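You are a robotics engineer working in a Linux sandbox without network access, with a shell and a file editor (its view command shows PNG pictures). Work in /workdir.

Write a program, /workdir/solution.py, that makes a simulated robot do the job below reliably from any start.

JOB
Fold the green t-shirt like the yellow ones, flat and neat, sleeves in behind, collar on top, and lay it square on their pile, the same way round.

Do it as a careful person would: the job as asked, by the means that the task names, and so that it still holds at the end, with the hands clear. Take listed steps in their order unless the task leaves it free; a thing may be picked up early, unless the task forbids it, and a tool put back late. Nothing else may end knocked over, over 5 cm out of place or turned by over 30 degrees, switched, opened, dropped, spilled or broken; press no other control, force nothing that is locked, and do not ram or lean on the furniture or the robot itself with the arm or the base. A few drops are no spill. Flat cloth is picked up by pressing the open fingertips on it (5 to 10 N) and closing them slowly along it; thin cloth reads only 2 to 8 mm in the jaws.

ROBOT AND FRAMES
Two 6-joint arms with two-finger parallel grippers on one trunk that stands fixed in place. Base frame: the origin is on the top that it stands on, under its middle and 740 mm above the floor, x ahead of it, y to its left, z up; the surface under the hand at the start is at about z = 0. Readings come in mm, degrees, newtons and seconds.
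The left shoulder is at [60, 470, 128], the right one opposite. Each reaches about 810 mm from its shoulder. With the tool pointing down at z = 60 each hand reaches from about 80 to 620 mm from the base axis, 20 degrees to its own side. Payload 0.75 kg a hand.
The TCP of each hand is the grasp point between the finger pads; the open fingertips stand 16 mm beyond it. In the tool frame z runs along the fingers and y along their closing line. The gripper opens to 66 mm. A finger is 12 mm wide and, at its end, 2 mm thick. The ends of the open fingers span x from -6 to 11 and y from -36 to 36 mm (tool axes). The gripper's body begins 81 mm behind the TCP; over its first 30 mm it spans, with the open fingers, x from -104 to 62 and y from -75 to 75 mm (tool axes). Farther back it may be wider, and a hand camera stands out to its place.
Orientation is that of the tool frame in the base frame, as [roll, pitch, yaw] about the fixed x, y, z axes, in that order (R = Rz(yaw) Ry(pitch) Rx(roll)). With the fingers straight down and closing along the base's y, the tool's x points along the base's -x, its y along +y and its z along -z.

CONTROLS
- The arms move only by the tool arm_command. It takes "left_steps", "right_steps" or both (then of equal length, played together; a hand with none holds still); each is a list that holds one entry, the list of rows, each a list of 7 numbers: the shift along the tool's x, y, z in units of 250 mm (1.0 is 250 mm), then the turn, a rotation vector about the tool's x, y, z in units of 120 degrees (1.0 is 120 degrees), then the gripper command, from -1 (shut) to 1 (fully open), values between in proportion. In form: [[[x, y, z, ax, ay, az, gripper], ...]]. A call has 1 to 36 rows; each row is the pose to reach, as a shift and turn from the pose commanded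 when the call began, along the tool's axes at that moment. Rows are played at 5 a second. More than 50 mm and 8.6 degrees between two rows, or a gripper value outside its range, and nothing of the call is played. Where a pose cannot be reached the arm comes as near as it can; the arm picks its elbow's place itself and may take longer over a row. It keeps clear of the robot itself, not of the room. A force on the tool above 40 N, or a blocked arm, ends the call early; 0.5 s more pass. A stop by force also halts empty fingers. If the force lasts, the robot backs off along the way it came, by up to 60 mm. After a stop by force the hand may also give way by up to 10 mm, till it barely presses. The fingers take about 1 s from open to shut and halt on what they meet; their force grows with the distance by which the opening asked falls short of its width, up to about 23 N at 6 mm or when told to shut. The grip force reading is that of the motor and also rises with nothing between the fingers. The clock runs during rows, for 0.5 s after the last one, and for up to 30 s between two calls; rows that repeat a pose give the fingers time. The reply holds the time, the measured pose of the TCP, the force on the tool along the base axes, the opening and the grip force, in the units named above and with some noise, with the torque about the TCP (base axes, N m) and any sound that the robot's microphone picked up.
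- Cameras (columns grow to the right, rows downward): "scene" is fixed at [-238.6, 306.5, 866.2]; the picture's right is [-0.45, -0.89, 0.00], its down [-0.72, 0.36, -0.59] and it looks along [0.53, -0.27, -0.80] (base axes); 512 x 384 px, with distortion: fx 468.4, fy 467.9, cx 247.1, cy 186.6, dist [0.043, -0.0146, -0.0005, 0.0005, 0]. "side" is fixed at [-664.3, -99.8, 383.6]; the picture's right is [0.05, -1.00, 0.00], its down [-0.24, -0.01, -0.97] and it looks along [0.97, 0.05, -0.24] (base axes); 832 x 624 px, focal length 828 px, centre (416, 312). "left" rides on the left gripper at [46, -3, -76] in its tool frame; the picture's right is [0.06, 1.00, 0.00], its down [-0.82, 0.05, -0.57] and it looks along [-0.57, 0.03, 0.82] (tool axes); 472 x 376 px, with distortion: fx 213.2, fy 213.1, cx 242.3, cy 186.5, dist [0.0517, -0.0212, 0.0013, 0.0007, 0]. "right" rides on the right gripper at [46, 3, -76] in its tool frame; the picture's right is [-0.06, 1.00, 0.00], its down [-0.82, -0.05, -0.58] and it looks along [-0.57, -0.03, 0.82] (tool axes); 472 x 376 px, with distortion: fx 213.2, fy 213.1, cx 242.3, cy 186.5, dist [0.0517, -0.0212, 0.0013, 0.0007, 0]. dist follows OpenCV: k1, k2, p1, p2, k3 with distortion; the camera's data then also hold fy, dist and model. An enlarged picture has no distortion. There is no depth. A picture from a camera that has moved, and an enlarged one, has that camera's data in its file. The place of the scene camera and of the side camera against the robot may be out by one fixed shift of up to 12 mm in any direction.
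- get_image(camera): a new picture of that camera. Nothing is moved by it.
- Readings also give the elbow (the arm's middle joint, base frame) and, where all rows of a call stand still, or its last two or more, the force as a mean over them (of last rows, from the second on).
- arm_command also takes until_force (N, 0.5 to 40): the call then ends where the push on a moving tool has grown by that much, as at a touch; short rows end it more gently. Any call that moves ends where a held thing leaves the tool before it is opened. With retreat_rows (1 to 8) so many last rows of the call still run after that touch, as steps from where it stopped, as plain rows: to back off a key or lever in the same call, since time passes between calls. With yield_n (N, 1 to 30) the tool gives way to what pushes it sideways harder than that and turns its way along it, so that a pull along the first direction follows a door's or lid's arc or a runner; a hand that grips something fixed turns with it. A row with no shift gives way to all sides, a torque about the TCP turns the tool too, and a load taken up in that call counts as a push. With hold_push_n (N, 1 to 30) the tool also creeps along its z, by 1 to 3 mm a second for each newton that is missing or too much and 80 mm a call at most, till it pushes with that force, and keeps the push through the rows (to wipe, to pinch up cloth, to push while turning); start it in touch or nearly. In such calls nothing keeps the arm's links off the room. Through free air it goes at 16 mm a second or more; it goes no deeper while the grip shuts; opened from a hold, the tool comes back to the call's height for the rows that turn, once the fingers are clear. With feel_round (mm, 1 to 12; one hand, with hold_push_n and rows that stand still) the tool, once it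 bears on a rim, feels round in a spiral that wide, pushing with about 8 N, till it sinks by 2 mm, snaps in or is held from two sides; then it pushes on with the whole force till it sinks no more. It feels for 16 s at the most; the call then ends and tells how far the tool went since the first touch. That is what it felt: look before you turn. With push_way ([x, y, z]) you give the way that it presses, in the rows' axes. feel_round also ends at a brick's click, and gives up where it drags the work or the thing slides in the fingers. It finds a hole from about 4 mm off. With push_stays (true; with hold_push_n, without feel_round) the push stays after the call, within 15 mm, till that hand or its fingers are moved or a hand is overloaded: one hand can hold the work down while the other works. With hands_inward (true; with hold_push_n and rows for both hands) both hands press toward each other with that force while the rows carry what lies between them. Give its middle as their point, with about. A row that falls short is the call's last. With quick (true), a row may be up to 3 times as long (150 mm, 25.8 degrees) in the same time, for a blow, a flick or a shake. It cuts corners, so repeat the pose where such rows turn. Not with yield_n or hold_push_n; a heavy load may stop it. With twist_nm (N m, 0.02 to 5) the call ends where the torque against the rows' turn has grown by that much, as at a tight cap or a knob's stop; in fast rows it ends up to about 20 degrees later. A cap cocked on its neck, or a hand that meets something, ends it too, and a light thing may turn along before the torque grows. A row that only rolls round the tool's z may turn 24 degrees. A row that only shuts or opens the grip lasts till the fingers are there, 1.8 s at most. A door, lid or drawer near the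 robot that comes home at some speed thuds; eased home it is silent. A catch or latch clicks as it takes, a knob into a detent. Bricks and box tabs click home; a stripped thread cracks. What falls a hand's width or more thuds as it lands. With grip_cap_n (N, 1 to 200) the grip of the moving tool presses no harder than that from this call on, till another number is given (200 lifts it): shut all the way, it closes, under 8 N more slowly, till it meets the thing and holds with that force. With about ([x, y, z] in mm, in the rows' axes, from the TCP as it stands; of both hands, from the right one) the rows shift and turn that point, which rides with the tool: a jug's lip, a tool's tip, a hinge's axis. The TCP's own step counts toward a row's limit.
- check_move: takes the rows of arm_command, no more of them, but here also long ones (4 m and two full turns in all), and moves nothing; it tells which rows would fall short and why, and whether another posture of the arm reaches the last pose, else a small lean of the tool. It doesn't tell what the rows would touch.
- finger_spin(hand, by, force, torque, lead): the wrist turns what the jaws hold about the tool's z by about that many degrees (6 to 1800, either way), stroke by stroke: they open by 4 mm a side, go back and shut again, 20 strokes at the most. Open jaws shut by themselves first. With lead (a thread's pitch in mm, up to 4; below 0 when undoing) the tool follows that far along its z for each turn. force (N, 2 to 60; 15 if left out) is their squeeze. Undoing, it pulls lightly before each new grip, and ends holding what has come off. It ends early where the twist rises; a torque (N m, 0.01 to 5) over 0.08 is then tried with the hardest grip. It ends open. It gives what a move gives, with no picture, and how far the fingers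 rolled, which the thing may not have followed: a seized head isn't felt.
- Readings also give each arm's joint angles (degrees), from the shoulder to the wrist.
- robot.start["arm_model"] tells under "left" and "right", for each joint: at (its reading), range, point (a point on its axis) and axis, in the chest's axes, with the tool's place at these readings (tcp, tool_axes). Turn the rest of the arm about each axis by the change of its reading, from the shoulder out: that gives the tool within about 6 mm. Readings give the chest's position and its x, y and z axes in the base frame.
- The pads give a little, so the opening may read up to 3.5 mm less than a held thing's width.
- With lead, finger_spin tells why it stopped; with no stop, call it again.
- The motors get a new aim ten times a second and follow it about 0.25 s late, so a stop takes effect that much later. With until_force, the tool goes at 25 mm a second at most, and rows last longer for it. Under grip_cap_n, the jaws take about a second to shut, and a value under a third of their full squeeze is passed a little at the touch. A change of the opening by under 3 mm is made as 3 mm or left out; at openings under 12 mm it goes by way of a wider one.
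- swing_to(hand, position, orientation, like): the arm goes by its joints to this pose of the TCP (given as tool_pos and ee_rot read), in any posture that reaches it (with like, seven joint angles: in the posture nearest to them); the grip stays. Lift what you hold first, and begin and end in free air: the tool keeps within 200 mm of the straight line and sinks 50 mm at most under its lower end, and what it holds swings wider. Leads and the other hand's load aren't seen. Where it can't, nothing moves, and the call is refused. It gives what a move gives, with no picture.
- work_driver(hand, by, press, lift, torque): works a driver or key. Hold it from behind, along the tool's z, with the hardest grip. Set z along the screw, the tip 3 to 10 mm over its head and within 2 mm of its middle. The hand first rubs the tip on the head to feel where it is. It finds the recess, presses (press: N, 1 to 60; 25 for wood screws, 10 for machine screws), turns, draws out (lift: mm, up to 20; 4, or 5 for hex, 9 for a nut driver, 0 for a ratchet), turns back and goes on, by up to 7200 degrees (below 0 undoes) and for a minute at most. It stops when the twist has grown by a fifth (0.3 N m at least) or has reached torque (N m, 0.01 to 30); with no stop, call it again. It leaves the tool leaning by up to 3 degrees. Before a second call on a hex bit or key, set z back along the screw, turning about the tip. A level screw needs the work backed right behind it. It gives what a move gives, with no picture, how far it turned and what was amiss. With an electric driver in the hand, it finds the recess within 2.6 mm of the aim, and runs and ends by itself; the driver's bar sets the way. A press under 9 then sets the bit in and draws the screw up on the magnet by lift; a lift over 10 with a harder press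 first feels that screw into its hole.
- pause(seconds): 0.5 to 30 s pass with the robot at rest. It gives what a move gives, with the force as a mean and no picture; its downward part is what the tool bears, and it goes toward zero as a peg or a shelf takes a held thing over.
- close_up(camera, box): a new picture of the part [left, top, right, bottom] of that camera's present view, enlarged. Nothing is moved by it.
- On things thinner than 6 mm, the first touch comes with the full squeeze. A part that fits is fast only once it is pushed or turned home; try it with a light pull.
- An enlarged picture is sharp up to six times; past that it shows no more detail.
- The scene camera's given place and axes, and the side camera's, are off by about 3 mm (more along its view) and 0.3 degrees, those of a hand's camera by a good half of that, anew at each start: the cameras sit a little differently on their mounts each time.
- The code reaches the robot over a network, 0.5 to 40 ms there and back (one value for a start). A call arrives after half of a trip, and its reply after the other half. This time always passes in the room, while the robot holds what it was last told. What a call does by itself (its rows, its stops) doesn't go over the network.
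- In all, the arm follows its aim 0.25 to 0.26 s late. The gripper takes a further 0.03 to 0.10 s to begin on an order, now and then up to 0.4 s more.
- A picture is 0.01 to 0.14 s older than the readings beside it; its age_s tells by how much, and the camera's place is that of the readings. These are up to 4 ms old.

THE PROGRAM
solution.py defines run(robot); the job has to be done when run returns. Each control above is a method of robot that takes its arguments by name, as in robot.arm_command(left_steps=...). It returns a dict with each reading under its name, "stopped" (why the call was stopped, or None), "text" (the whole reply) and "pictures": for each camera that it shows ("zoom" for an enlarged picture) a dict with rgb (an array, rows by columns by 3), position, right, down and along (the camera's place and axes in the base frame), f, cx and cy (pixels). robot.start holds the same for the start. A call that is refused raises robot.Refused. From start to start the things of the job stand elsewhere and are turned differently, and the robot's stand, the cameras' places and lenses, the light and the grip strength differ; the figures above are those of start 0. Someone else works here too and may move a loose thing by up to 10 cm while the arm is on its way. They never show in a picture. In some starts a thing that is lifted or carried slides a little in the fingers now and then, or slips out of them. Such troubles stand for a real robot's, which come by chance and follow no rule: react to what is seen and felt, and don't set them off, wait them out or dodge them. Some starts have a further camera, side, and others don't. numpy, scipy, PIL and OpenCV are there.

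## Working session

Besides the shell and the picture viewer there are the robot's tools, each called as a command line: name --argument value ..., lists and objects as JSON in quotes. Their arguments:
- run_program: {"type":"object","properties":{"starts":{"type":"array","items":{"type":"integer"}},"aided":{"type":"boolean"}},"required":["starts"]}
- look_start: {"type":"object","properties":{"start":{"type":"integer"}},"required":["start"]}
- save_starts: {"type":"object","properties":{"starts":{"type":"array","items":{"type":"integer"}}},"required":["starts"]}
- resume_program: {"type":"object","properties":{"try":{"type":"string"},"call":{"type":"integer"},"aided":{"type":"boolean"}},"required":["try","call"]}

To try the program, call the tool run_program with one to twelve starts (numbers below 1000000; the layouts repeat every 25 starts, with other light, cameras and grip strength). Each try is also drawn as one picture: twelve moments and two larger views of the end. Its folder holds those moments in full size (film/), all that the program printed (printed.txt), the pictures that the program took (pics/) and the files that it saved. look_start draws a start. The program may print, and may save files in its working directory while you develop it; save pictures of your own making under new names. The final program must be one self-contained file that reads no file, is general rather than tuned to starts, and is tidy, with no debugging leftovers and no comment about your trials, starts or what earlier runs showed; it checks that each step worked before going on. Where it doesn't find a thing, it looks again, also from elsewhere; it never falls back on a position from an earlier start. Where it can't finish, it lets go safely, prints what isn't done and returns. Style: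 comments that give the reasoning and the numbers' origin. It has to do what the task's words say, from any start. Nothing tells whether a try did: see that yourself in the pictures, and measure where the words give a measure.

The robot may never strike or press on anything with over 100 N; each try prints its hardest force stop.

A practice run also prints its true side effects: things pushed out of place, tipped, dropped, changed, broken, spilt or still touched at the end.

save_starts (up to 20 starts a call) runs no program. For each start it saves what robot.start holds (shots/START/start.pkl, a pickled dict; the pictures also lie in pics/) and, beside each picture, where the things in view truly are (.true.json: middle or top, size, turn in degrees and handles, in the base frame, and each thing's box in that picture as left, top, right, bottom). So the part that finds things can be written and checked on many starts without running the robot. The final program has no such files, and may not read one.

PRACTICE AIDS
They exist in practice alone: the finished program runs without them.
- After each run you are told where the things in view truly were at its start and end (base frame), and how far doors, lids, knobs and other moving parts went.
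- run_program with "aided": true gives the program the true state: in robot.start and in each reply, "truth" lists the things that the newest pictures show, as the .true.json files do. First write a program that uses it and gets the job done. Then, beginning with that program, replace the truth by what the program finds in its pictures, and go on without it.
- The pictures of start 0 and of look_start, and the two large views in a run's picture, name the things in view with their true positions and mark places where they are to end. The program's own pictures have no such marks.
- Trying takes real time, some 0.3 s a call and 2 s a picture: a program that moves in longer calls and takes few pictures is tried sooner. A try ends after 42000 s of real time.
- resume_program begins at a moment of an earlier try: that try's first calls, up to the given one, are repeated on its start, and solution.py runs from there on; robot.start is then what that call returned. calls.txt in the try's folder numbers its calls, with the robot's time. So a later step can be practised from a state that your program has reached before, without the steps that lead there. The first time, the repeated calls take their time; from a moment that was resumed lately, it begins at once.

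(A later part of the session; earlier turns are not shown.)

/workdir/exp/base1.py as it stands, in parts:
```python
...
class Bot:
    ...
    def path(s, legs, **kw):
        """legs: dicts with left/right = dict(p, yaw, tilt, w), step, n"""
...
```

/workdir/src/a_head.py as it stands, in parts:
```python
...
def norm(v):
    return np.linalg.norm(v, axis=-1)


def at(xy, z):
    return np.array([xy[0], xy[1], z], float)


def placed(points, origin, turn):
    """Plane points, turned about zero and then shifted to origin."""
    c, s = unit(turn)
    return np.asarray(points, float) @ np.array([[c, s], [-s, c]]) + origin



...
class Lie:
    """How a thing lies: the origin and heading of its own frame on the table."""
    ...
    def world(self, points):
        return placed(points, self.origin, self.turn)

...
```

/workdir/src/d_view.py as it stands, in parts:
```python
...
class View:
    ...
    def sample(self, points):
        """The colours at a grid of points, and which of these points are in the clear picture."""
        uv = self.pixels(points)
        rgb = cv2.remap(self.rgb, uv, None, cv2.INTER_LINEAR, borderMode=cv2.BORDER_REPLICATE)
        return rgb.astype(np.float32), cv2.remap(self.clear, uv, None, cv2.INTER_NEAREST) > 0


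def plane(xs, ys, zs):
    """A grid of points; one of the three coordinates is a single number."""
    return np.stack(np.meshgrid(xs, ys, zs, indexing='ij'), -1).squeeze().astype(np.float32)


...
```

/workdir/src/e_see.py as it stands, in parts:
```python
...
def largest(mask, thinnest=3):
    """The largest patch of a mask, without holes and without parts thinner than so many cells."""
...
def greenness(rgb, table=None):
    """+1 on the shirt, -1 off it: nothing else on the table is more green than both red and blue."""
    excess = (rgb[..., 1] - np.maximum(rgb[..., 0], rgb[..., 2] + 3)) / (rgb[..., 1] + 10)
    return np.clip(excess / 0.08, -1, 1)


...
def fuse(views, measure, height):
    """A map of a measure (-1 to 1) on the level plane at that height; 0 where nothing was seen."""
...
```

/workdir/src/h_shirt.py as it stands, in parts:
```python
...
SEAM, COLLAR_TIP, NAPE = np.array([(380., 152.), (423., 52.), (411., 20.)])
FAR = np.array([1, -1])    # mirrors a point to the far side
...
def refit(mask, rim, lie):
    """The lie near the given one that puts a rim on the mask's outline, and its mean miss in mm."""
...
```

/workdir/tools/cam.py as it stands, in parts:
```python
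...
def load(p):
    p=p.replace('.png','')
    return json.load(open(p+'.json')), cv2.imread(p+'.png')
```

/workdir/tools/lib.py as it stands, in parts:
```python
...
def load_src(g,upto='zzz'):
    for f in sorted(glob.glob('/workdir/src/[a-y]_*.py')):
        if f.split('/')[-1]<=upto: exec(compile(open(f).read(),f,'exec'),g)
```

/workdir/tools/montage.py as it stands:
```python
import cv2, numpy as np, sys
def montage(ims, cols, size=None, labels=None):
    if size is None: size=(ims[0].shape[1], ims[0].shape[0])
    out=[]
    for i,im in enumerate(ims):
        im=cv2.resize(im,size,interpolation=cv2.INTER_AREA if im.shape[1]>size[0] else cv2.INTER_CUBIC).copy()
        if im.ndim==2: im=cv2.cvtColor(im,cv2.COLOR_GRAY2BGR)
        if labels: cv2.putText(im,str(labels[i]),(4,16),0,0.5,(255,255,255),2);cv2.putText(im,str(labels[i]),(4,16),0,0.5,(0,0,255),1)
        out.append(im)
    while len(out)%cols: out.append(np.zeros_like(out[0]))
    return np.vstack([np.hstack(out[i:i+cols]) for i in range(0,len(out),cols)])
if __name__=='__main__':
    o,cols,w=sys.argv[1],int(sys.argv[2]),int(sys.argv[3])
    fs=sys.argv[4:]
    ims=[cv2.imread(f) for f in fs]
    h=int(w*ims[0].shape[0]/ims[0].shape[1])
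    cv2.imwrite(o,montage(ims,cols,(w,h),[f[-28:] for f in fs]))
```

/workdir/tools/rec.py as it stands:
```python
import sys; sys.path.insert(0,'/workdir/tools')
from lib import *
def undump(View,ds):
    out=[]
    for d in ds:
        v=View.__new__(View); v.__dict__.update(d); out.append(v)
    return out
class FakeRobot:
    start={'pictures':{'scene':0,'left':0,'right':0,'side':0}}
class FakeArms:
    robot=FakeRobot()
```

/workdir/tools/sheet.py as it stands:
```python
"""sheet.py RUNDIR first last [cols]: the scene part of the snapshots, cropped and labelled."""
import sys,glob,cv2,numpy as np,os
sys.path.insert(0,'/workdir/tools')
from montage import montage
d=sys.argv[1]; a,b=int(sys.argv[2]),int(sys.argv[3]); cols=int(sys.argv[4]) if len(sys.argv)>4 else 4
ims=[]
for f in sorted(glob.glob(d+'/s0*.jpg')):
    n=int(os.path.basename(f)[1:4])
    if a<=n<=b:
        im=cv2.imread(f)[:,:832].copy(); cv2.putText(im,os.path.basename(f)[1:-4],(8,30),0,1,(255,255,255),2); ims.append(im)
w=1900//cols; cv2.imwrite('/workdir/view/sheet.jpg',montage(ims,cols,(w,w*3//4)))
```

View /workdir/view/a.jpg

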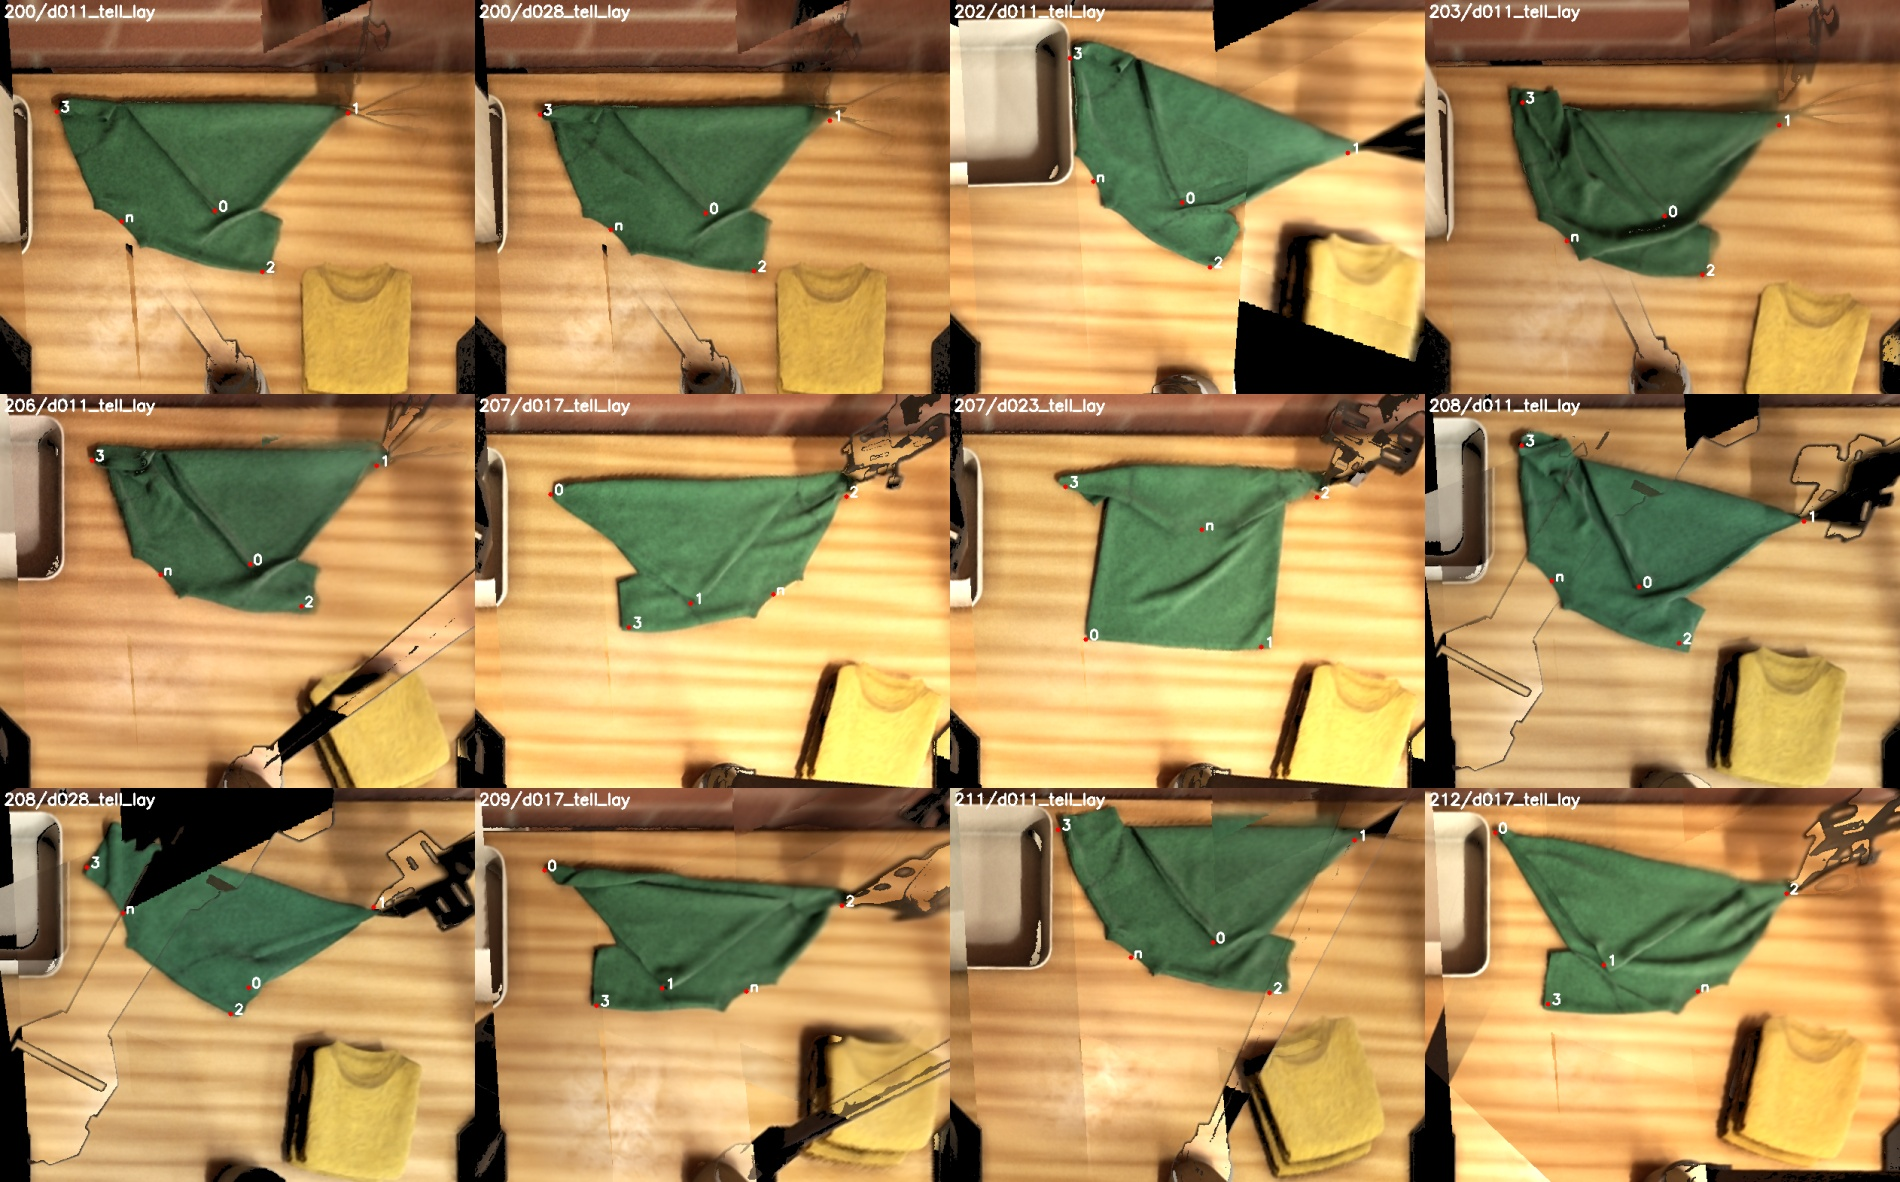

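View /workdir/view/sheet.jpg

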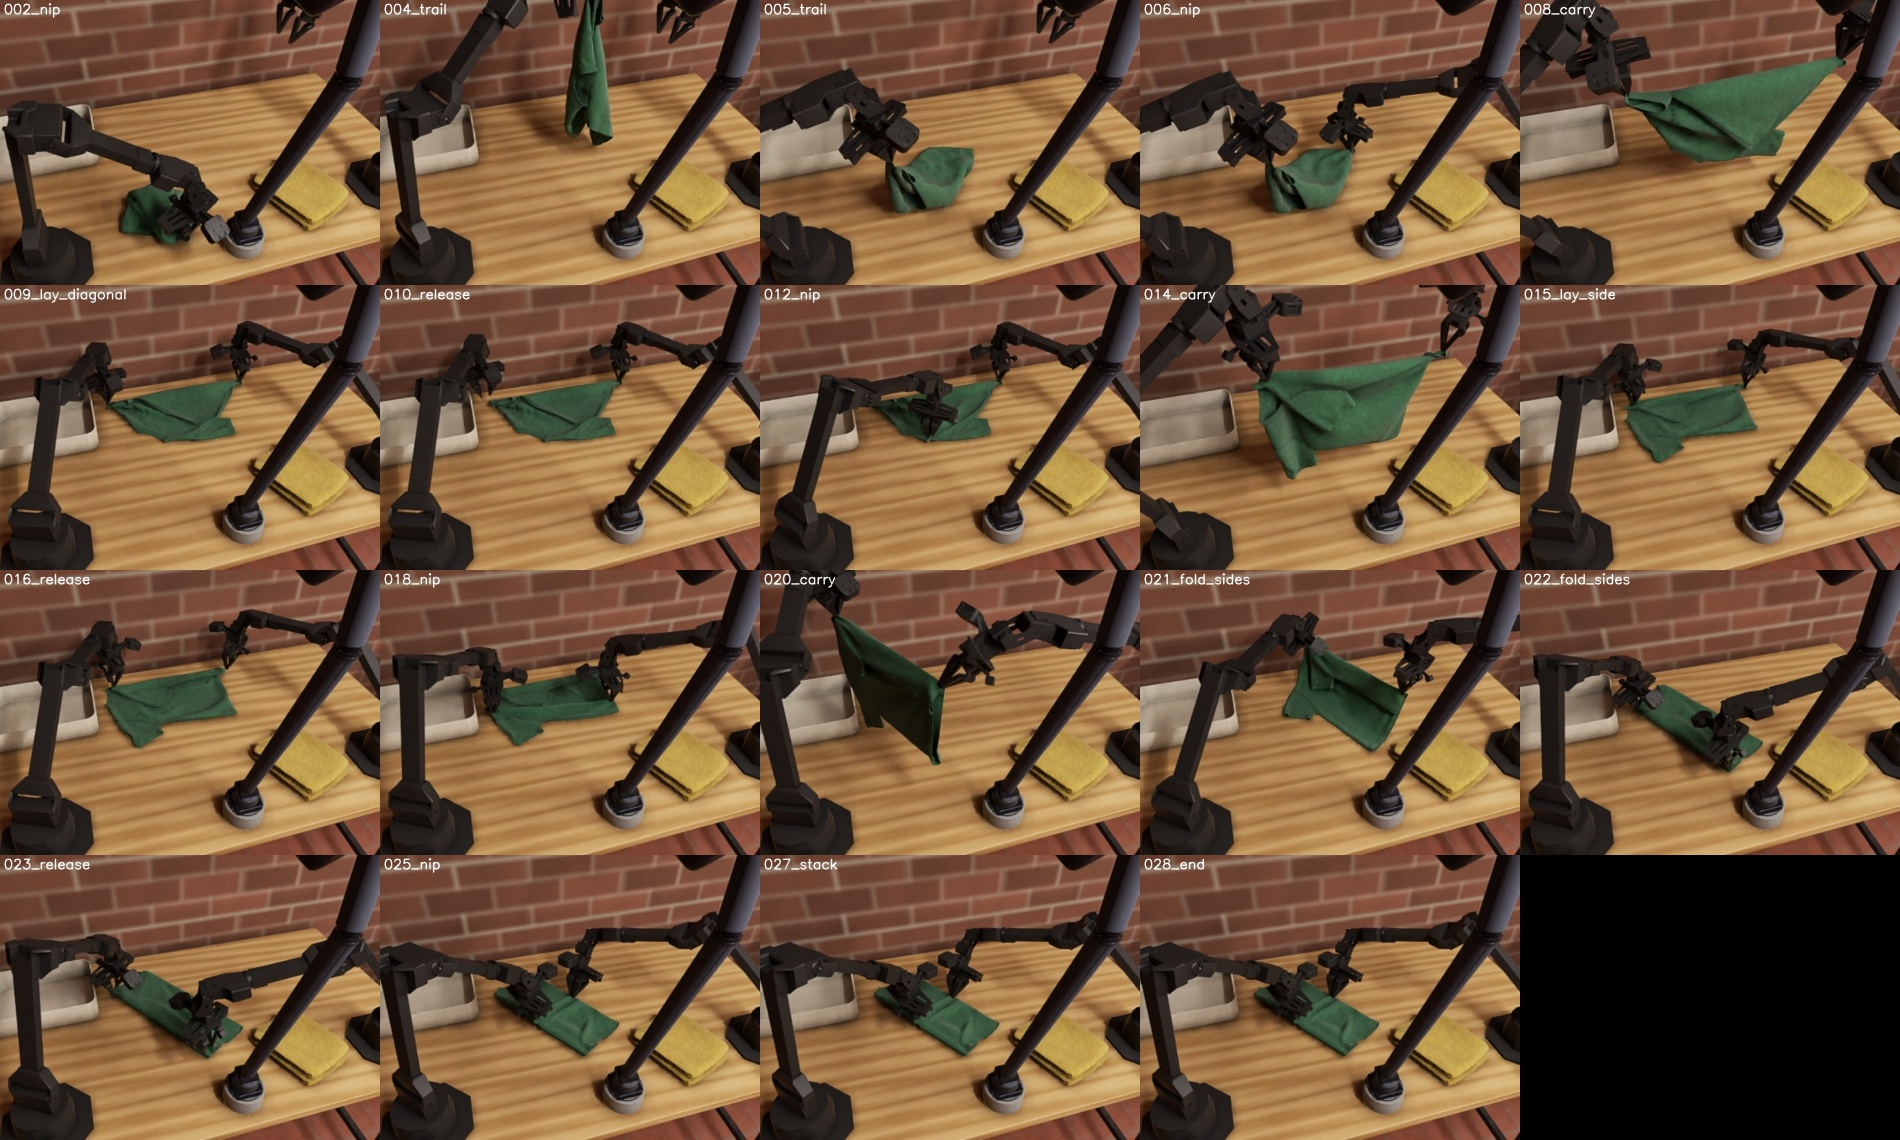

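```bash
cd /workdir; cat tools/lib.py; cat > tools/necks.py <<'EOF'
"""necks.py out files...: the neck region in the shirt's frame, by the best view."""
import sys; sys.path.insert(0,'/workdir/tools')
from rec import *
load_src(globals())
from montage import montage
ims=[]
for f in sys.argv[2:]:
    d=pickle.load(open(f,'rb')); views=undump(View,d['views']); t=d['truth']; mask=largest(fuse(views,greenness,4)>0)
    rim=np.array([(395,115),COLLAR_TIP,NAPE,NAPE*FAR,COLLAR_TIP*FAR,(395,-115)]); n=np.array(t['neck'][:2]); best=None
    for turn in range(0,360,15):
        lie,miss=refit(mask,rim,Lie(n-placed((411,0),0,turn),turn))
        if norm(lie.world((411,0))-n)<25 and (best is None or miss<best[1]): best=lie,miss
    if best is None: continue
    lie=best[0]; g=plane(np.arange(440,310,-.6),np.arange(95,-95,-.6),5); g[...,:2]=lie.world(g[...,:2]); c=at(lie.world((380,0)),0)
    def q(v):
        rgb,seen=v.sample(g); r=c-v.pos; return (seen&(greenness(rgb)>0))[60:170,60:-60].mean()**4*v.focal[0]*abs(r[2])/norm(r)**2
    vs=sorted(views,key=q)[::-1]
    for v in vs[:2]:
        rgb,seen=v.sample(g); m=np.median(rgb[80:,60:-60,1]); im=np.uint8(np.clip((rgb[...,1]/m-1)*300+128,0,255)); im=cv2.cvtColor(im,cv2.COLOR_GRAY2BGR)
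        cv2.putText(im,f.split('start')[-1][:8]+f' {v.camera[0]} {1/q(v):.1f} m{best[1]:.1f}',(3,14),0,.5,(0,0,255),1); ims.append(im)
cv2.imwrite(sys.argv[1],montage(ims,6,(317,217)))
EOF
python3 tools/necks.py view/a.jpg runs/012_start*/d017_find_ends.pkl runs/012_start206/d024* runs/012_start20[0268]/d011_tell_lay.pkl runs/012_start20[79]/d017_tell_lay.pkl runs/012_start203/d024*; grep -A2 -E "SNAP (20|21|22) " runs/012_start20[36]/log.txt | cut -c1-260
```

```text
import sys,glob,pickle,time; sys.path.insert(0,'/workdir/tools')
def load_src(g,upto='zzz'):
    for f in sorted(glob.glob('/workdir/src/[a-y]_*.py')):
        if f.split('/')[-1]<=upto: exec(compile(open(f).read(),f,'exec'),g)
runs/012_start203/log.txt:      SNAP 20 carry corners [[35, 220, 313], [-24, 199, 152], [258, 255, 5], [354, 347, 311]] neck [394, 321, 199] open 0.17 top 379.0
runs/012_start203/log.txt-      POSES {left:P([383. 344. 375.],y-159,l[14. -5.]),right:P([ 28. 195. 375.],y13,l[-41.  63.])} TIPS [385. 341. 371.] [ 35. 196. 361.]
runs/012_start203/log.txt-  > guide ({left:[525.  40. 150.],right:[ 169. -109.  150.]}) t=145 real=4611
--
runs/012_start203/log.txt:    SNAP 21 fold_sides corners [[170, -78, 86], [81, -26, 2], [273, 206, 1], [487, 45, 83]] neck [488, 100, 7] open 0.54 top 152.0
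runs/012_start203/log.txt-    POSES {left:P([525.  40. 150.],y-159,l[ 22. -20.]),right:P([ 169. -109.  150.],y13,l[-3. 15.])} TIPS [520.  41. 145.] [ 172. -107.  140.]
runs/012_start203/log.txt-  > guide ({left:[476. 145. 145.],right:[125. -14. 145.]},{left:[440. 221.  50.],right:[92. 58. 50.]},{left:[413. 280.  14.],right:[ 66. 112.  14.]}) t=148 real=4770
--
runs/012_start203/log.txt:    SNAP 22 fold_sides corners [[99, 70, 2], [77, -14, 2], [268, 217, 1], [404, 216, 10]] neck [472, 136, 3] open 0.48 top 33.0
runs/012_start203/log.txt-    POSES {left:P([413. 280.  14.],y-157,l[13. -7.]),right:P([ 66. 112.  14.],y16,l[-13.   8.])} TIPS [411. 276.  10.] [ 75. 109.  10.]
runs/012_start203/log.txt-  > release (left,right) t=152 real=4919
--
runs/012_start206/log.txt:      SNAP 20 carry corners [[75, 162, 312], [82, 150, 136], [371, 284, 49], [384, 307, 224]] neck [466, 325, 289] open 0.14 top 376.0
runs/012_start206/log.txt-      POSES {left:P([445. 317. 375.],y-149,l[14. -6.]),right:P([104. 137. 375.],y30,l[ 4. 60.])} TIPS [451. 313. 363.] [106. 146. 350.]
runs/012_start206/log.txt-  > guide ({left:[613.  27. 150.],right:[ 272. -153.  150.]}) t=142 real=4632
--
runs/012_start206/log.txt:    SNAP 21 fold_sides corners [[244, -144, 92], [189, -48, 9], [434, 170, 9], [535, 41, 14]] neck [619, 54, 78] open 0.47 top 157.0
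runs/012_start206/log.txt-    POSES {left:P([613.  27. 150.],y-149,l[ 35. -28.]),right:P([ 272. -153.  150.],y30,l[ 8. 12.])} TIPS [613.  27. 145.] [ 272. -152.  143.]
runs/012_start206/log.txt-  > guide ({left:[555. 126. 145.],right:[220. -63. 145.]},{left:[513. 199.  50.],right:[180.   5.  50.]},{left:[482. 254.  14.],right:[150.  57.  14.]}) t=146 real=4795
--
runs/012_start206/log.txt:    SNAP 22 fold_sides corners [[163, 0, 2], [178, -35, 2], [415, 207, 1], [500, 105, 7]] neck [537, 201, 9] open 0.49 top 25.0
runs/012_start206/log.txt-    POSES {left:P([482. 254.  14.],y-146,l[15.  1.]),right:P([150.  57.  14.],y33,l[0. 0.])} TIPS [481. 252.   8.] [154.  52.  10.]
runs/012_start206/log.txt-  > release (left,right) t=150 real=4936
```

View /workdir/view/a.jpg

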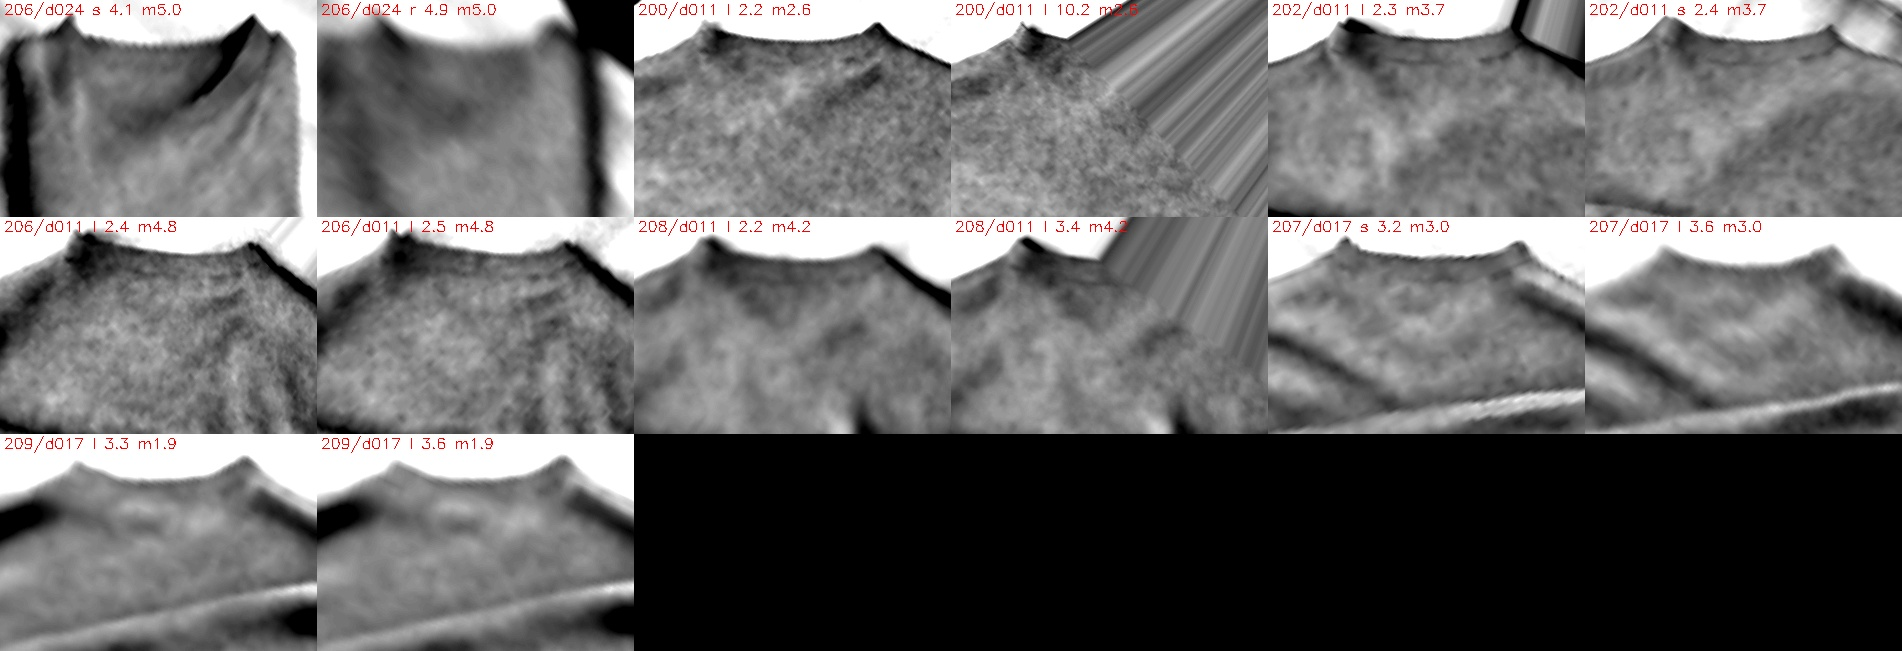

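```bash
cd /workdir; sed -i 's/rim=np.array(\[(395,115),COLLAR_TIP,NAPE,NAPE\*FAR,COLLAR_TIP\*FAR,(395,-115)\])/rim=np.array([(395,115),COLLAR_TIP,NAPE,NAPE*FAR,COLLAR_TIP*FAR])/; s/)<25 and/)<45 and/' tools/necks.py; python3 tools/necks.py view/a.jpg runs/012_start*/d017_find_ends.pkl runs/009_start109/d027* runs/009_start107/d042*; BOX="(200,680,-250,400)" python3 tools/top.py view/b.jpg 4 runs/012_start*/d017_find_ends.pkl
```

```text
(no output)
```

View /workdir/view/a.jpg

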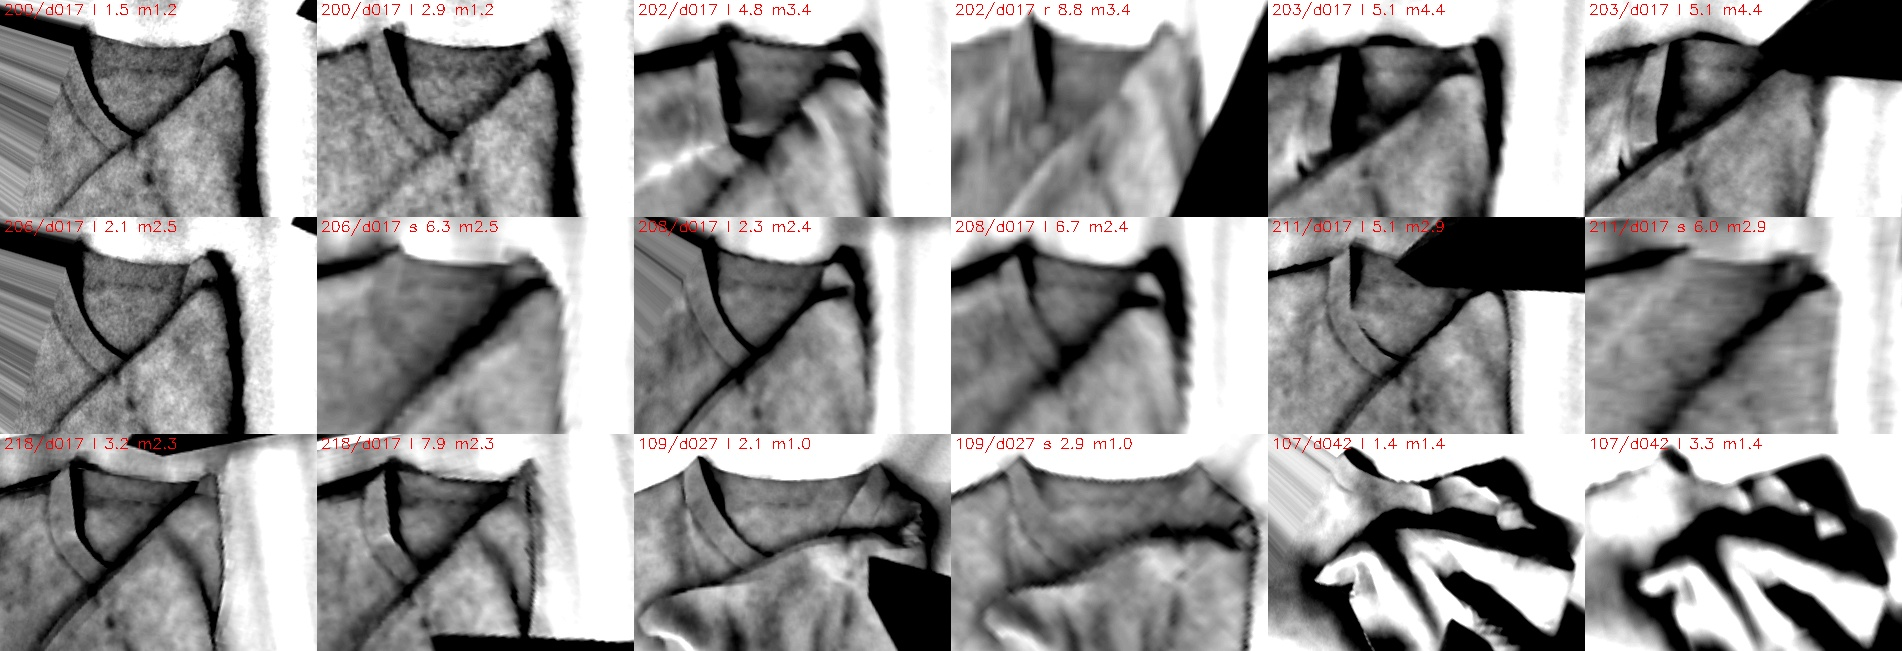

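View /workdir/view/b.jpg

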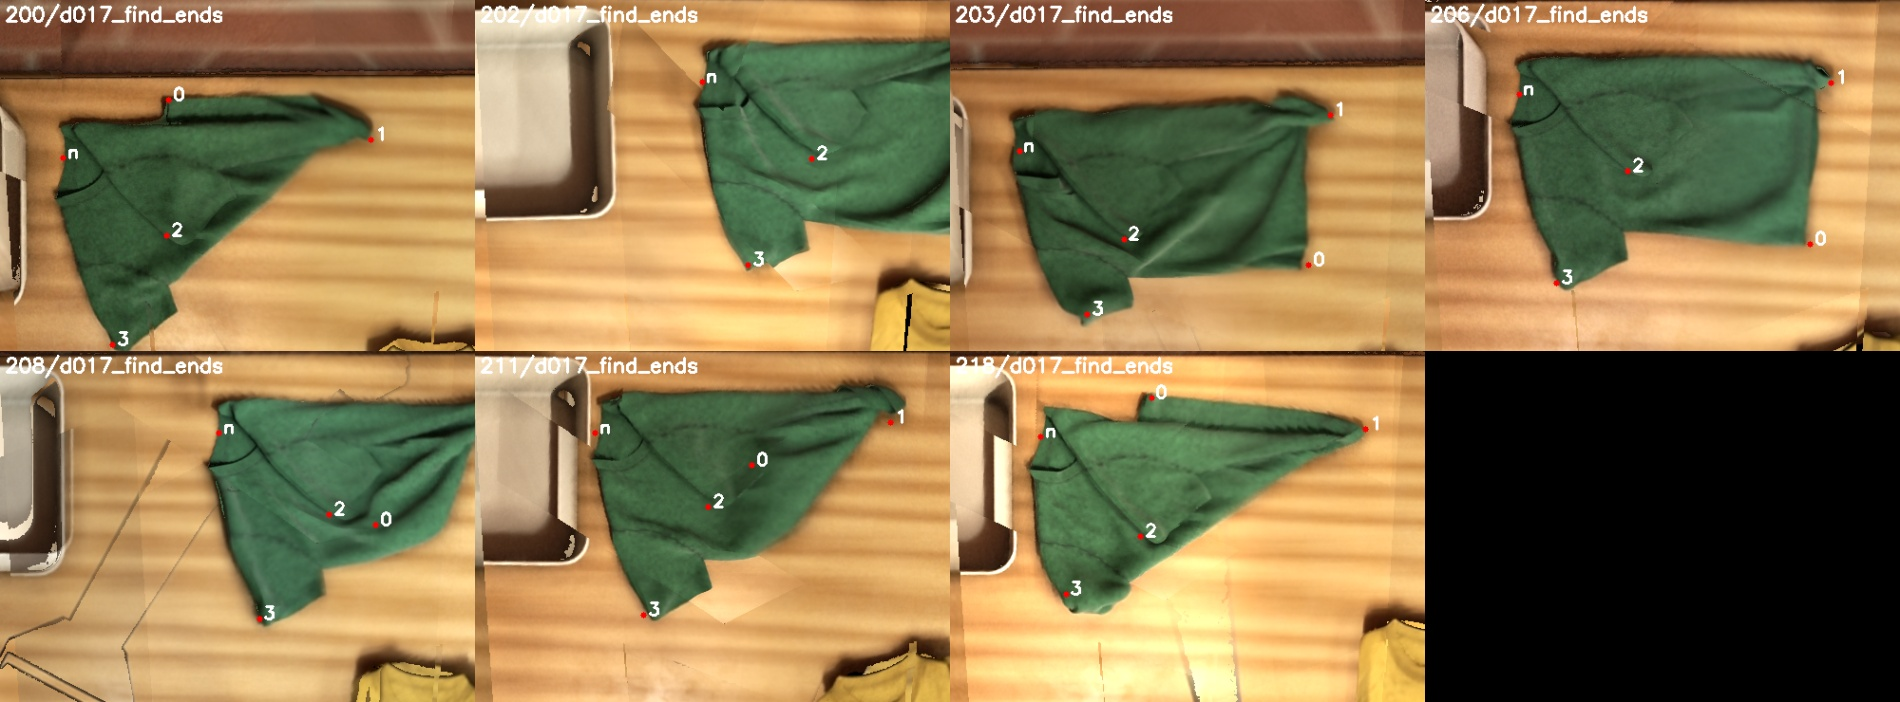

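```bash
cd /workdir; cut -c1-220 runs/012_start214/log.txt | sed -n 14,50p; ls runs/012_start214 runs/012_start201; BOX="(-150,500,-150,550)" python3 tools/top.py view/a.jpg 4 runs/012_start214/d*pinch.pkl runs/012_start201/d006*  runs/012_start201/d003*; python3 tools/sheet.py runs/012_start201 1 9 4
```

```text
  > pinch ({left:fn}) t=42 real=226
    #33 t=46.4 rows 13 real 11 l [ -9. 183. 148.] w 66.1 g 0.1 Fz 2 
    SETBACK a corner of the shirt is not where it should be
> let_go () t=46 real=240
  > release () t=46 real=240
    SNAP 3 release corners [[154, 171, 3], [118, 221, 2], [181, 259, 1], [16, 159, 2]] neck [83, 259, 2] open 0.22 top 65.0
    POSES {left:P([ -8. 189. 130.],y-168,l[0. 0.]),right:P([ 380. -240.  350.],y90,l[ 0. 22.])} TIPS [ -6. 191. 132.] [ 384. -239.  343.]
  #37 t=50.2 rows 13 real 8 l [384. 295. 344.] w 66.1 g 0.1 Fz -6 r [ 383. -300.  347.] w 66.1 g 0.2 Fz -1 
> take_corner () t=50 real=253
  #41 t=51.8 rows 5 real 4 l [389. 241. 361.] w 66.1 g 0.0 Fz 2 r [ 389. -242.  355.] w 66.1 g 0.0 Fz 5 
  > pinch ({left:fn}) t=52 real=267
    #44 t=56.1 rows 13 real 15 l [-11. 180. 146.] w 66.1 g 0.0 Fz 3 
    SETBACK a corner of the shirt is not where it should be
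> let_go () t=56 real=286
  > release () t=56 real=286
    SNAP 5 release corners [[154, 171, 3], [118, 221, 2], [181, 259, 1], [16, 159, 2]] neck [83, 259, 2] open 0.22 top 65.0
    POSES {left:P([ -9. 189. 130.],y-153,l[0. 0.]),right:P([ 380. -240.  350.],y90,l[ 0. 22.])} TIPS [ -8. 188. 131.] [ 384. -238.  342.]
  #48 t=60.0 rows 13 real 8 l [383. 296. 346.] w 66.1 g 0.1 Fz -7 r [ 384. -298.  348.] w 66.1 g 0.0 Fz 2 
SNAP 6 end corners [[154, 171, 3], [118, 221, 2], [181, 259, 1], [16, 159, 2]] neck [83, 259, 2] open 0.22 top 65.0
PILE {'top': np.float64(37.0), 'heading': 0.0, 'middle': array([ 200., -199.]), 'length': np.float64(217.5), 'width': np.float64(180.0)} {'name': 'folded yellow t-shirt', 'centre': [205.0, -200.0, 31.0], 'size': [189.0, 
END 60.0 301.6759819984436 {'name': 'green t-shirt', 'centre': [124.0, 218.0, 22.0], 'corners': [[156.0, 111.0, 15.0], [218.0, 234.0, 17.0], [79.0, 319.0, 11.0], [16.0, 148.0, 5.0]], 'top_z': 65.0, 'own_corners': [[154.0
runs/012_start201:
calls.txt
d001_get_bearings.pkl
d003_pinch.pkl
d006_pinch.pkl
d011_pinch.pkl
d014_pinch.pkl
film
film.png
log.txt
pics
printed.txt
s002_nip.jpg
s004_trail.jpg
s005_trail.jpg
s007_release.jpg
s008_let_go.jpg
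s009_release.jpg
s010_nip.jpg
s012_trail.jpg
s013_trail.jpg
s015_release.jpg
s016_let_go.jpg
s017_release.jpg
s018_end.jpg
solution.py
state039_take_far_corners.pkl
state073_take_far_corners.pkl

runs/012_start214:
calls.txt
d001_get_bearings.pkl
d002_pinch.pkl
d004_pinch.pkl
film
film.png
log.txt
pics
printed.txt
s003_release.jpg
s005_release.jpg
s006_end.jpg
solution.py
```

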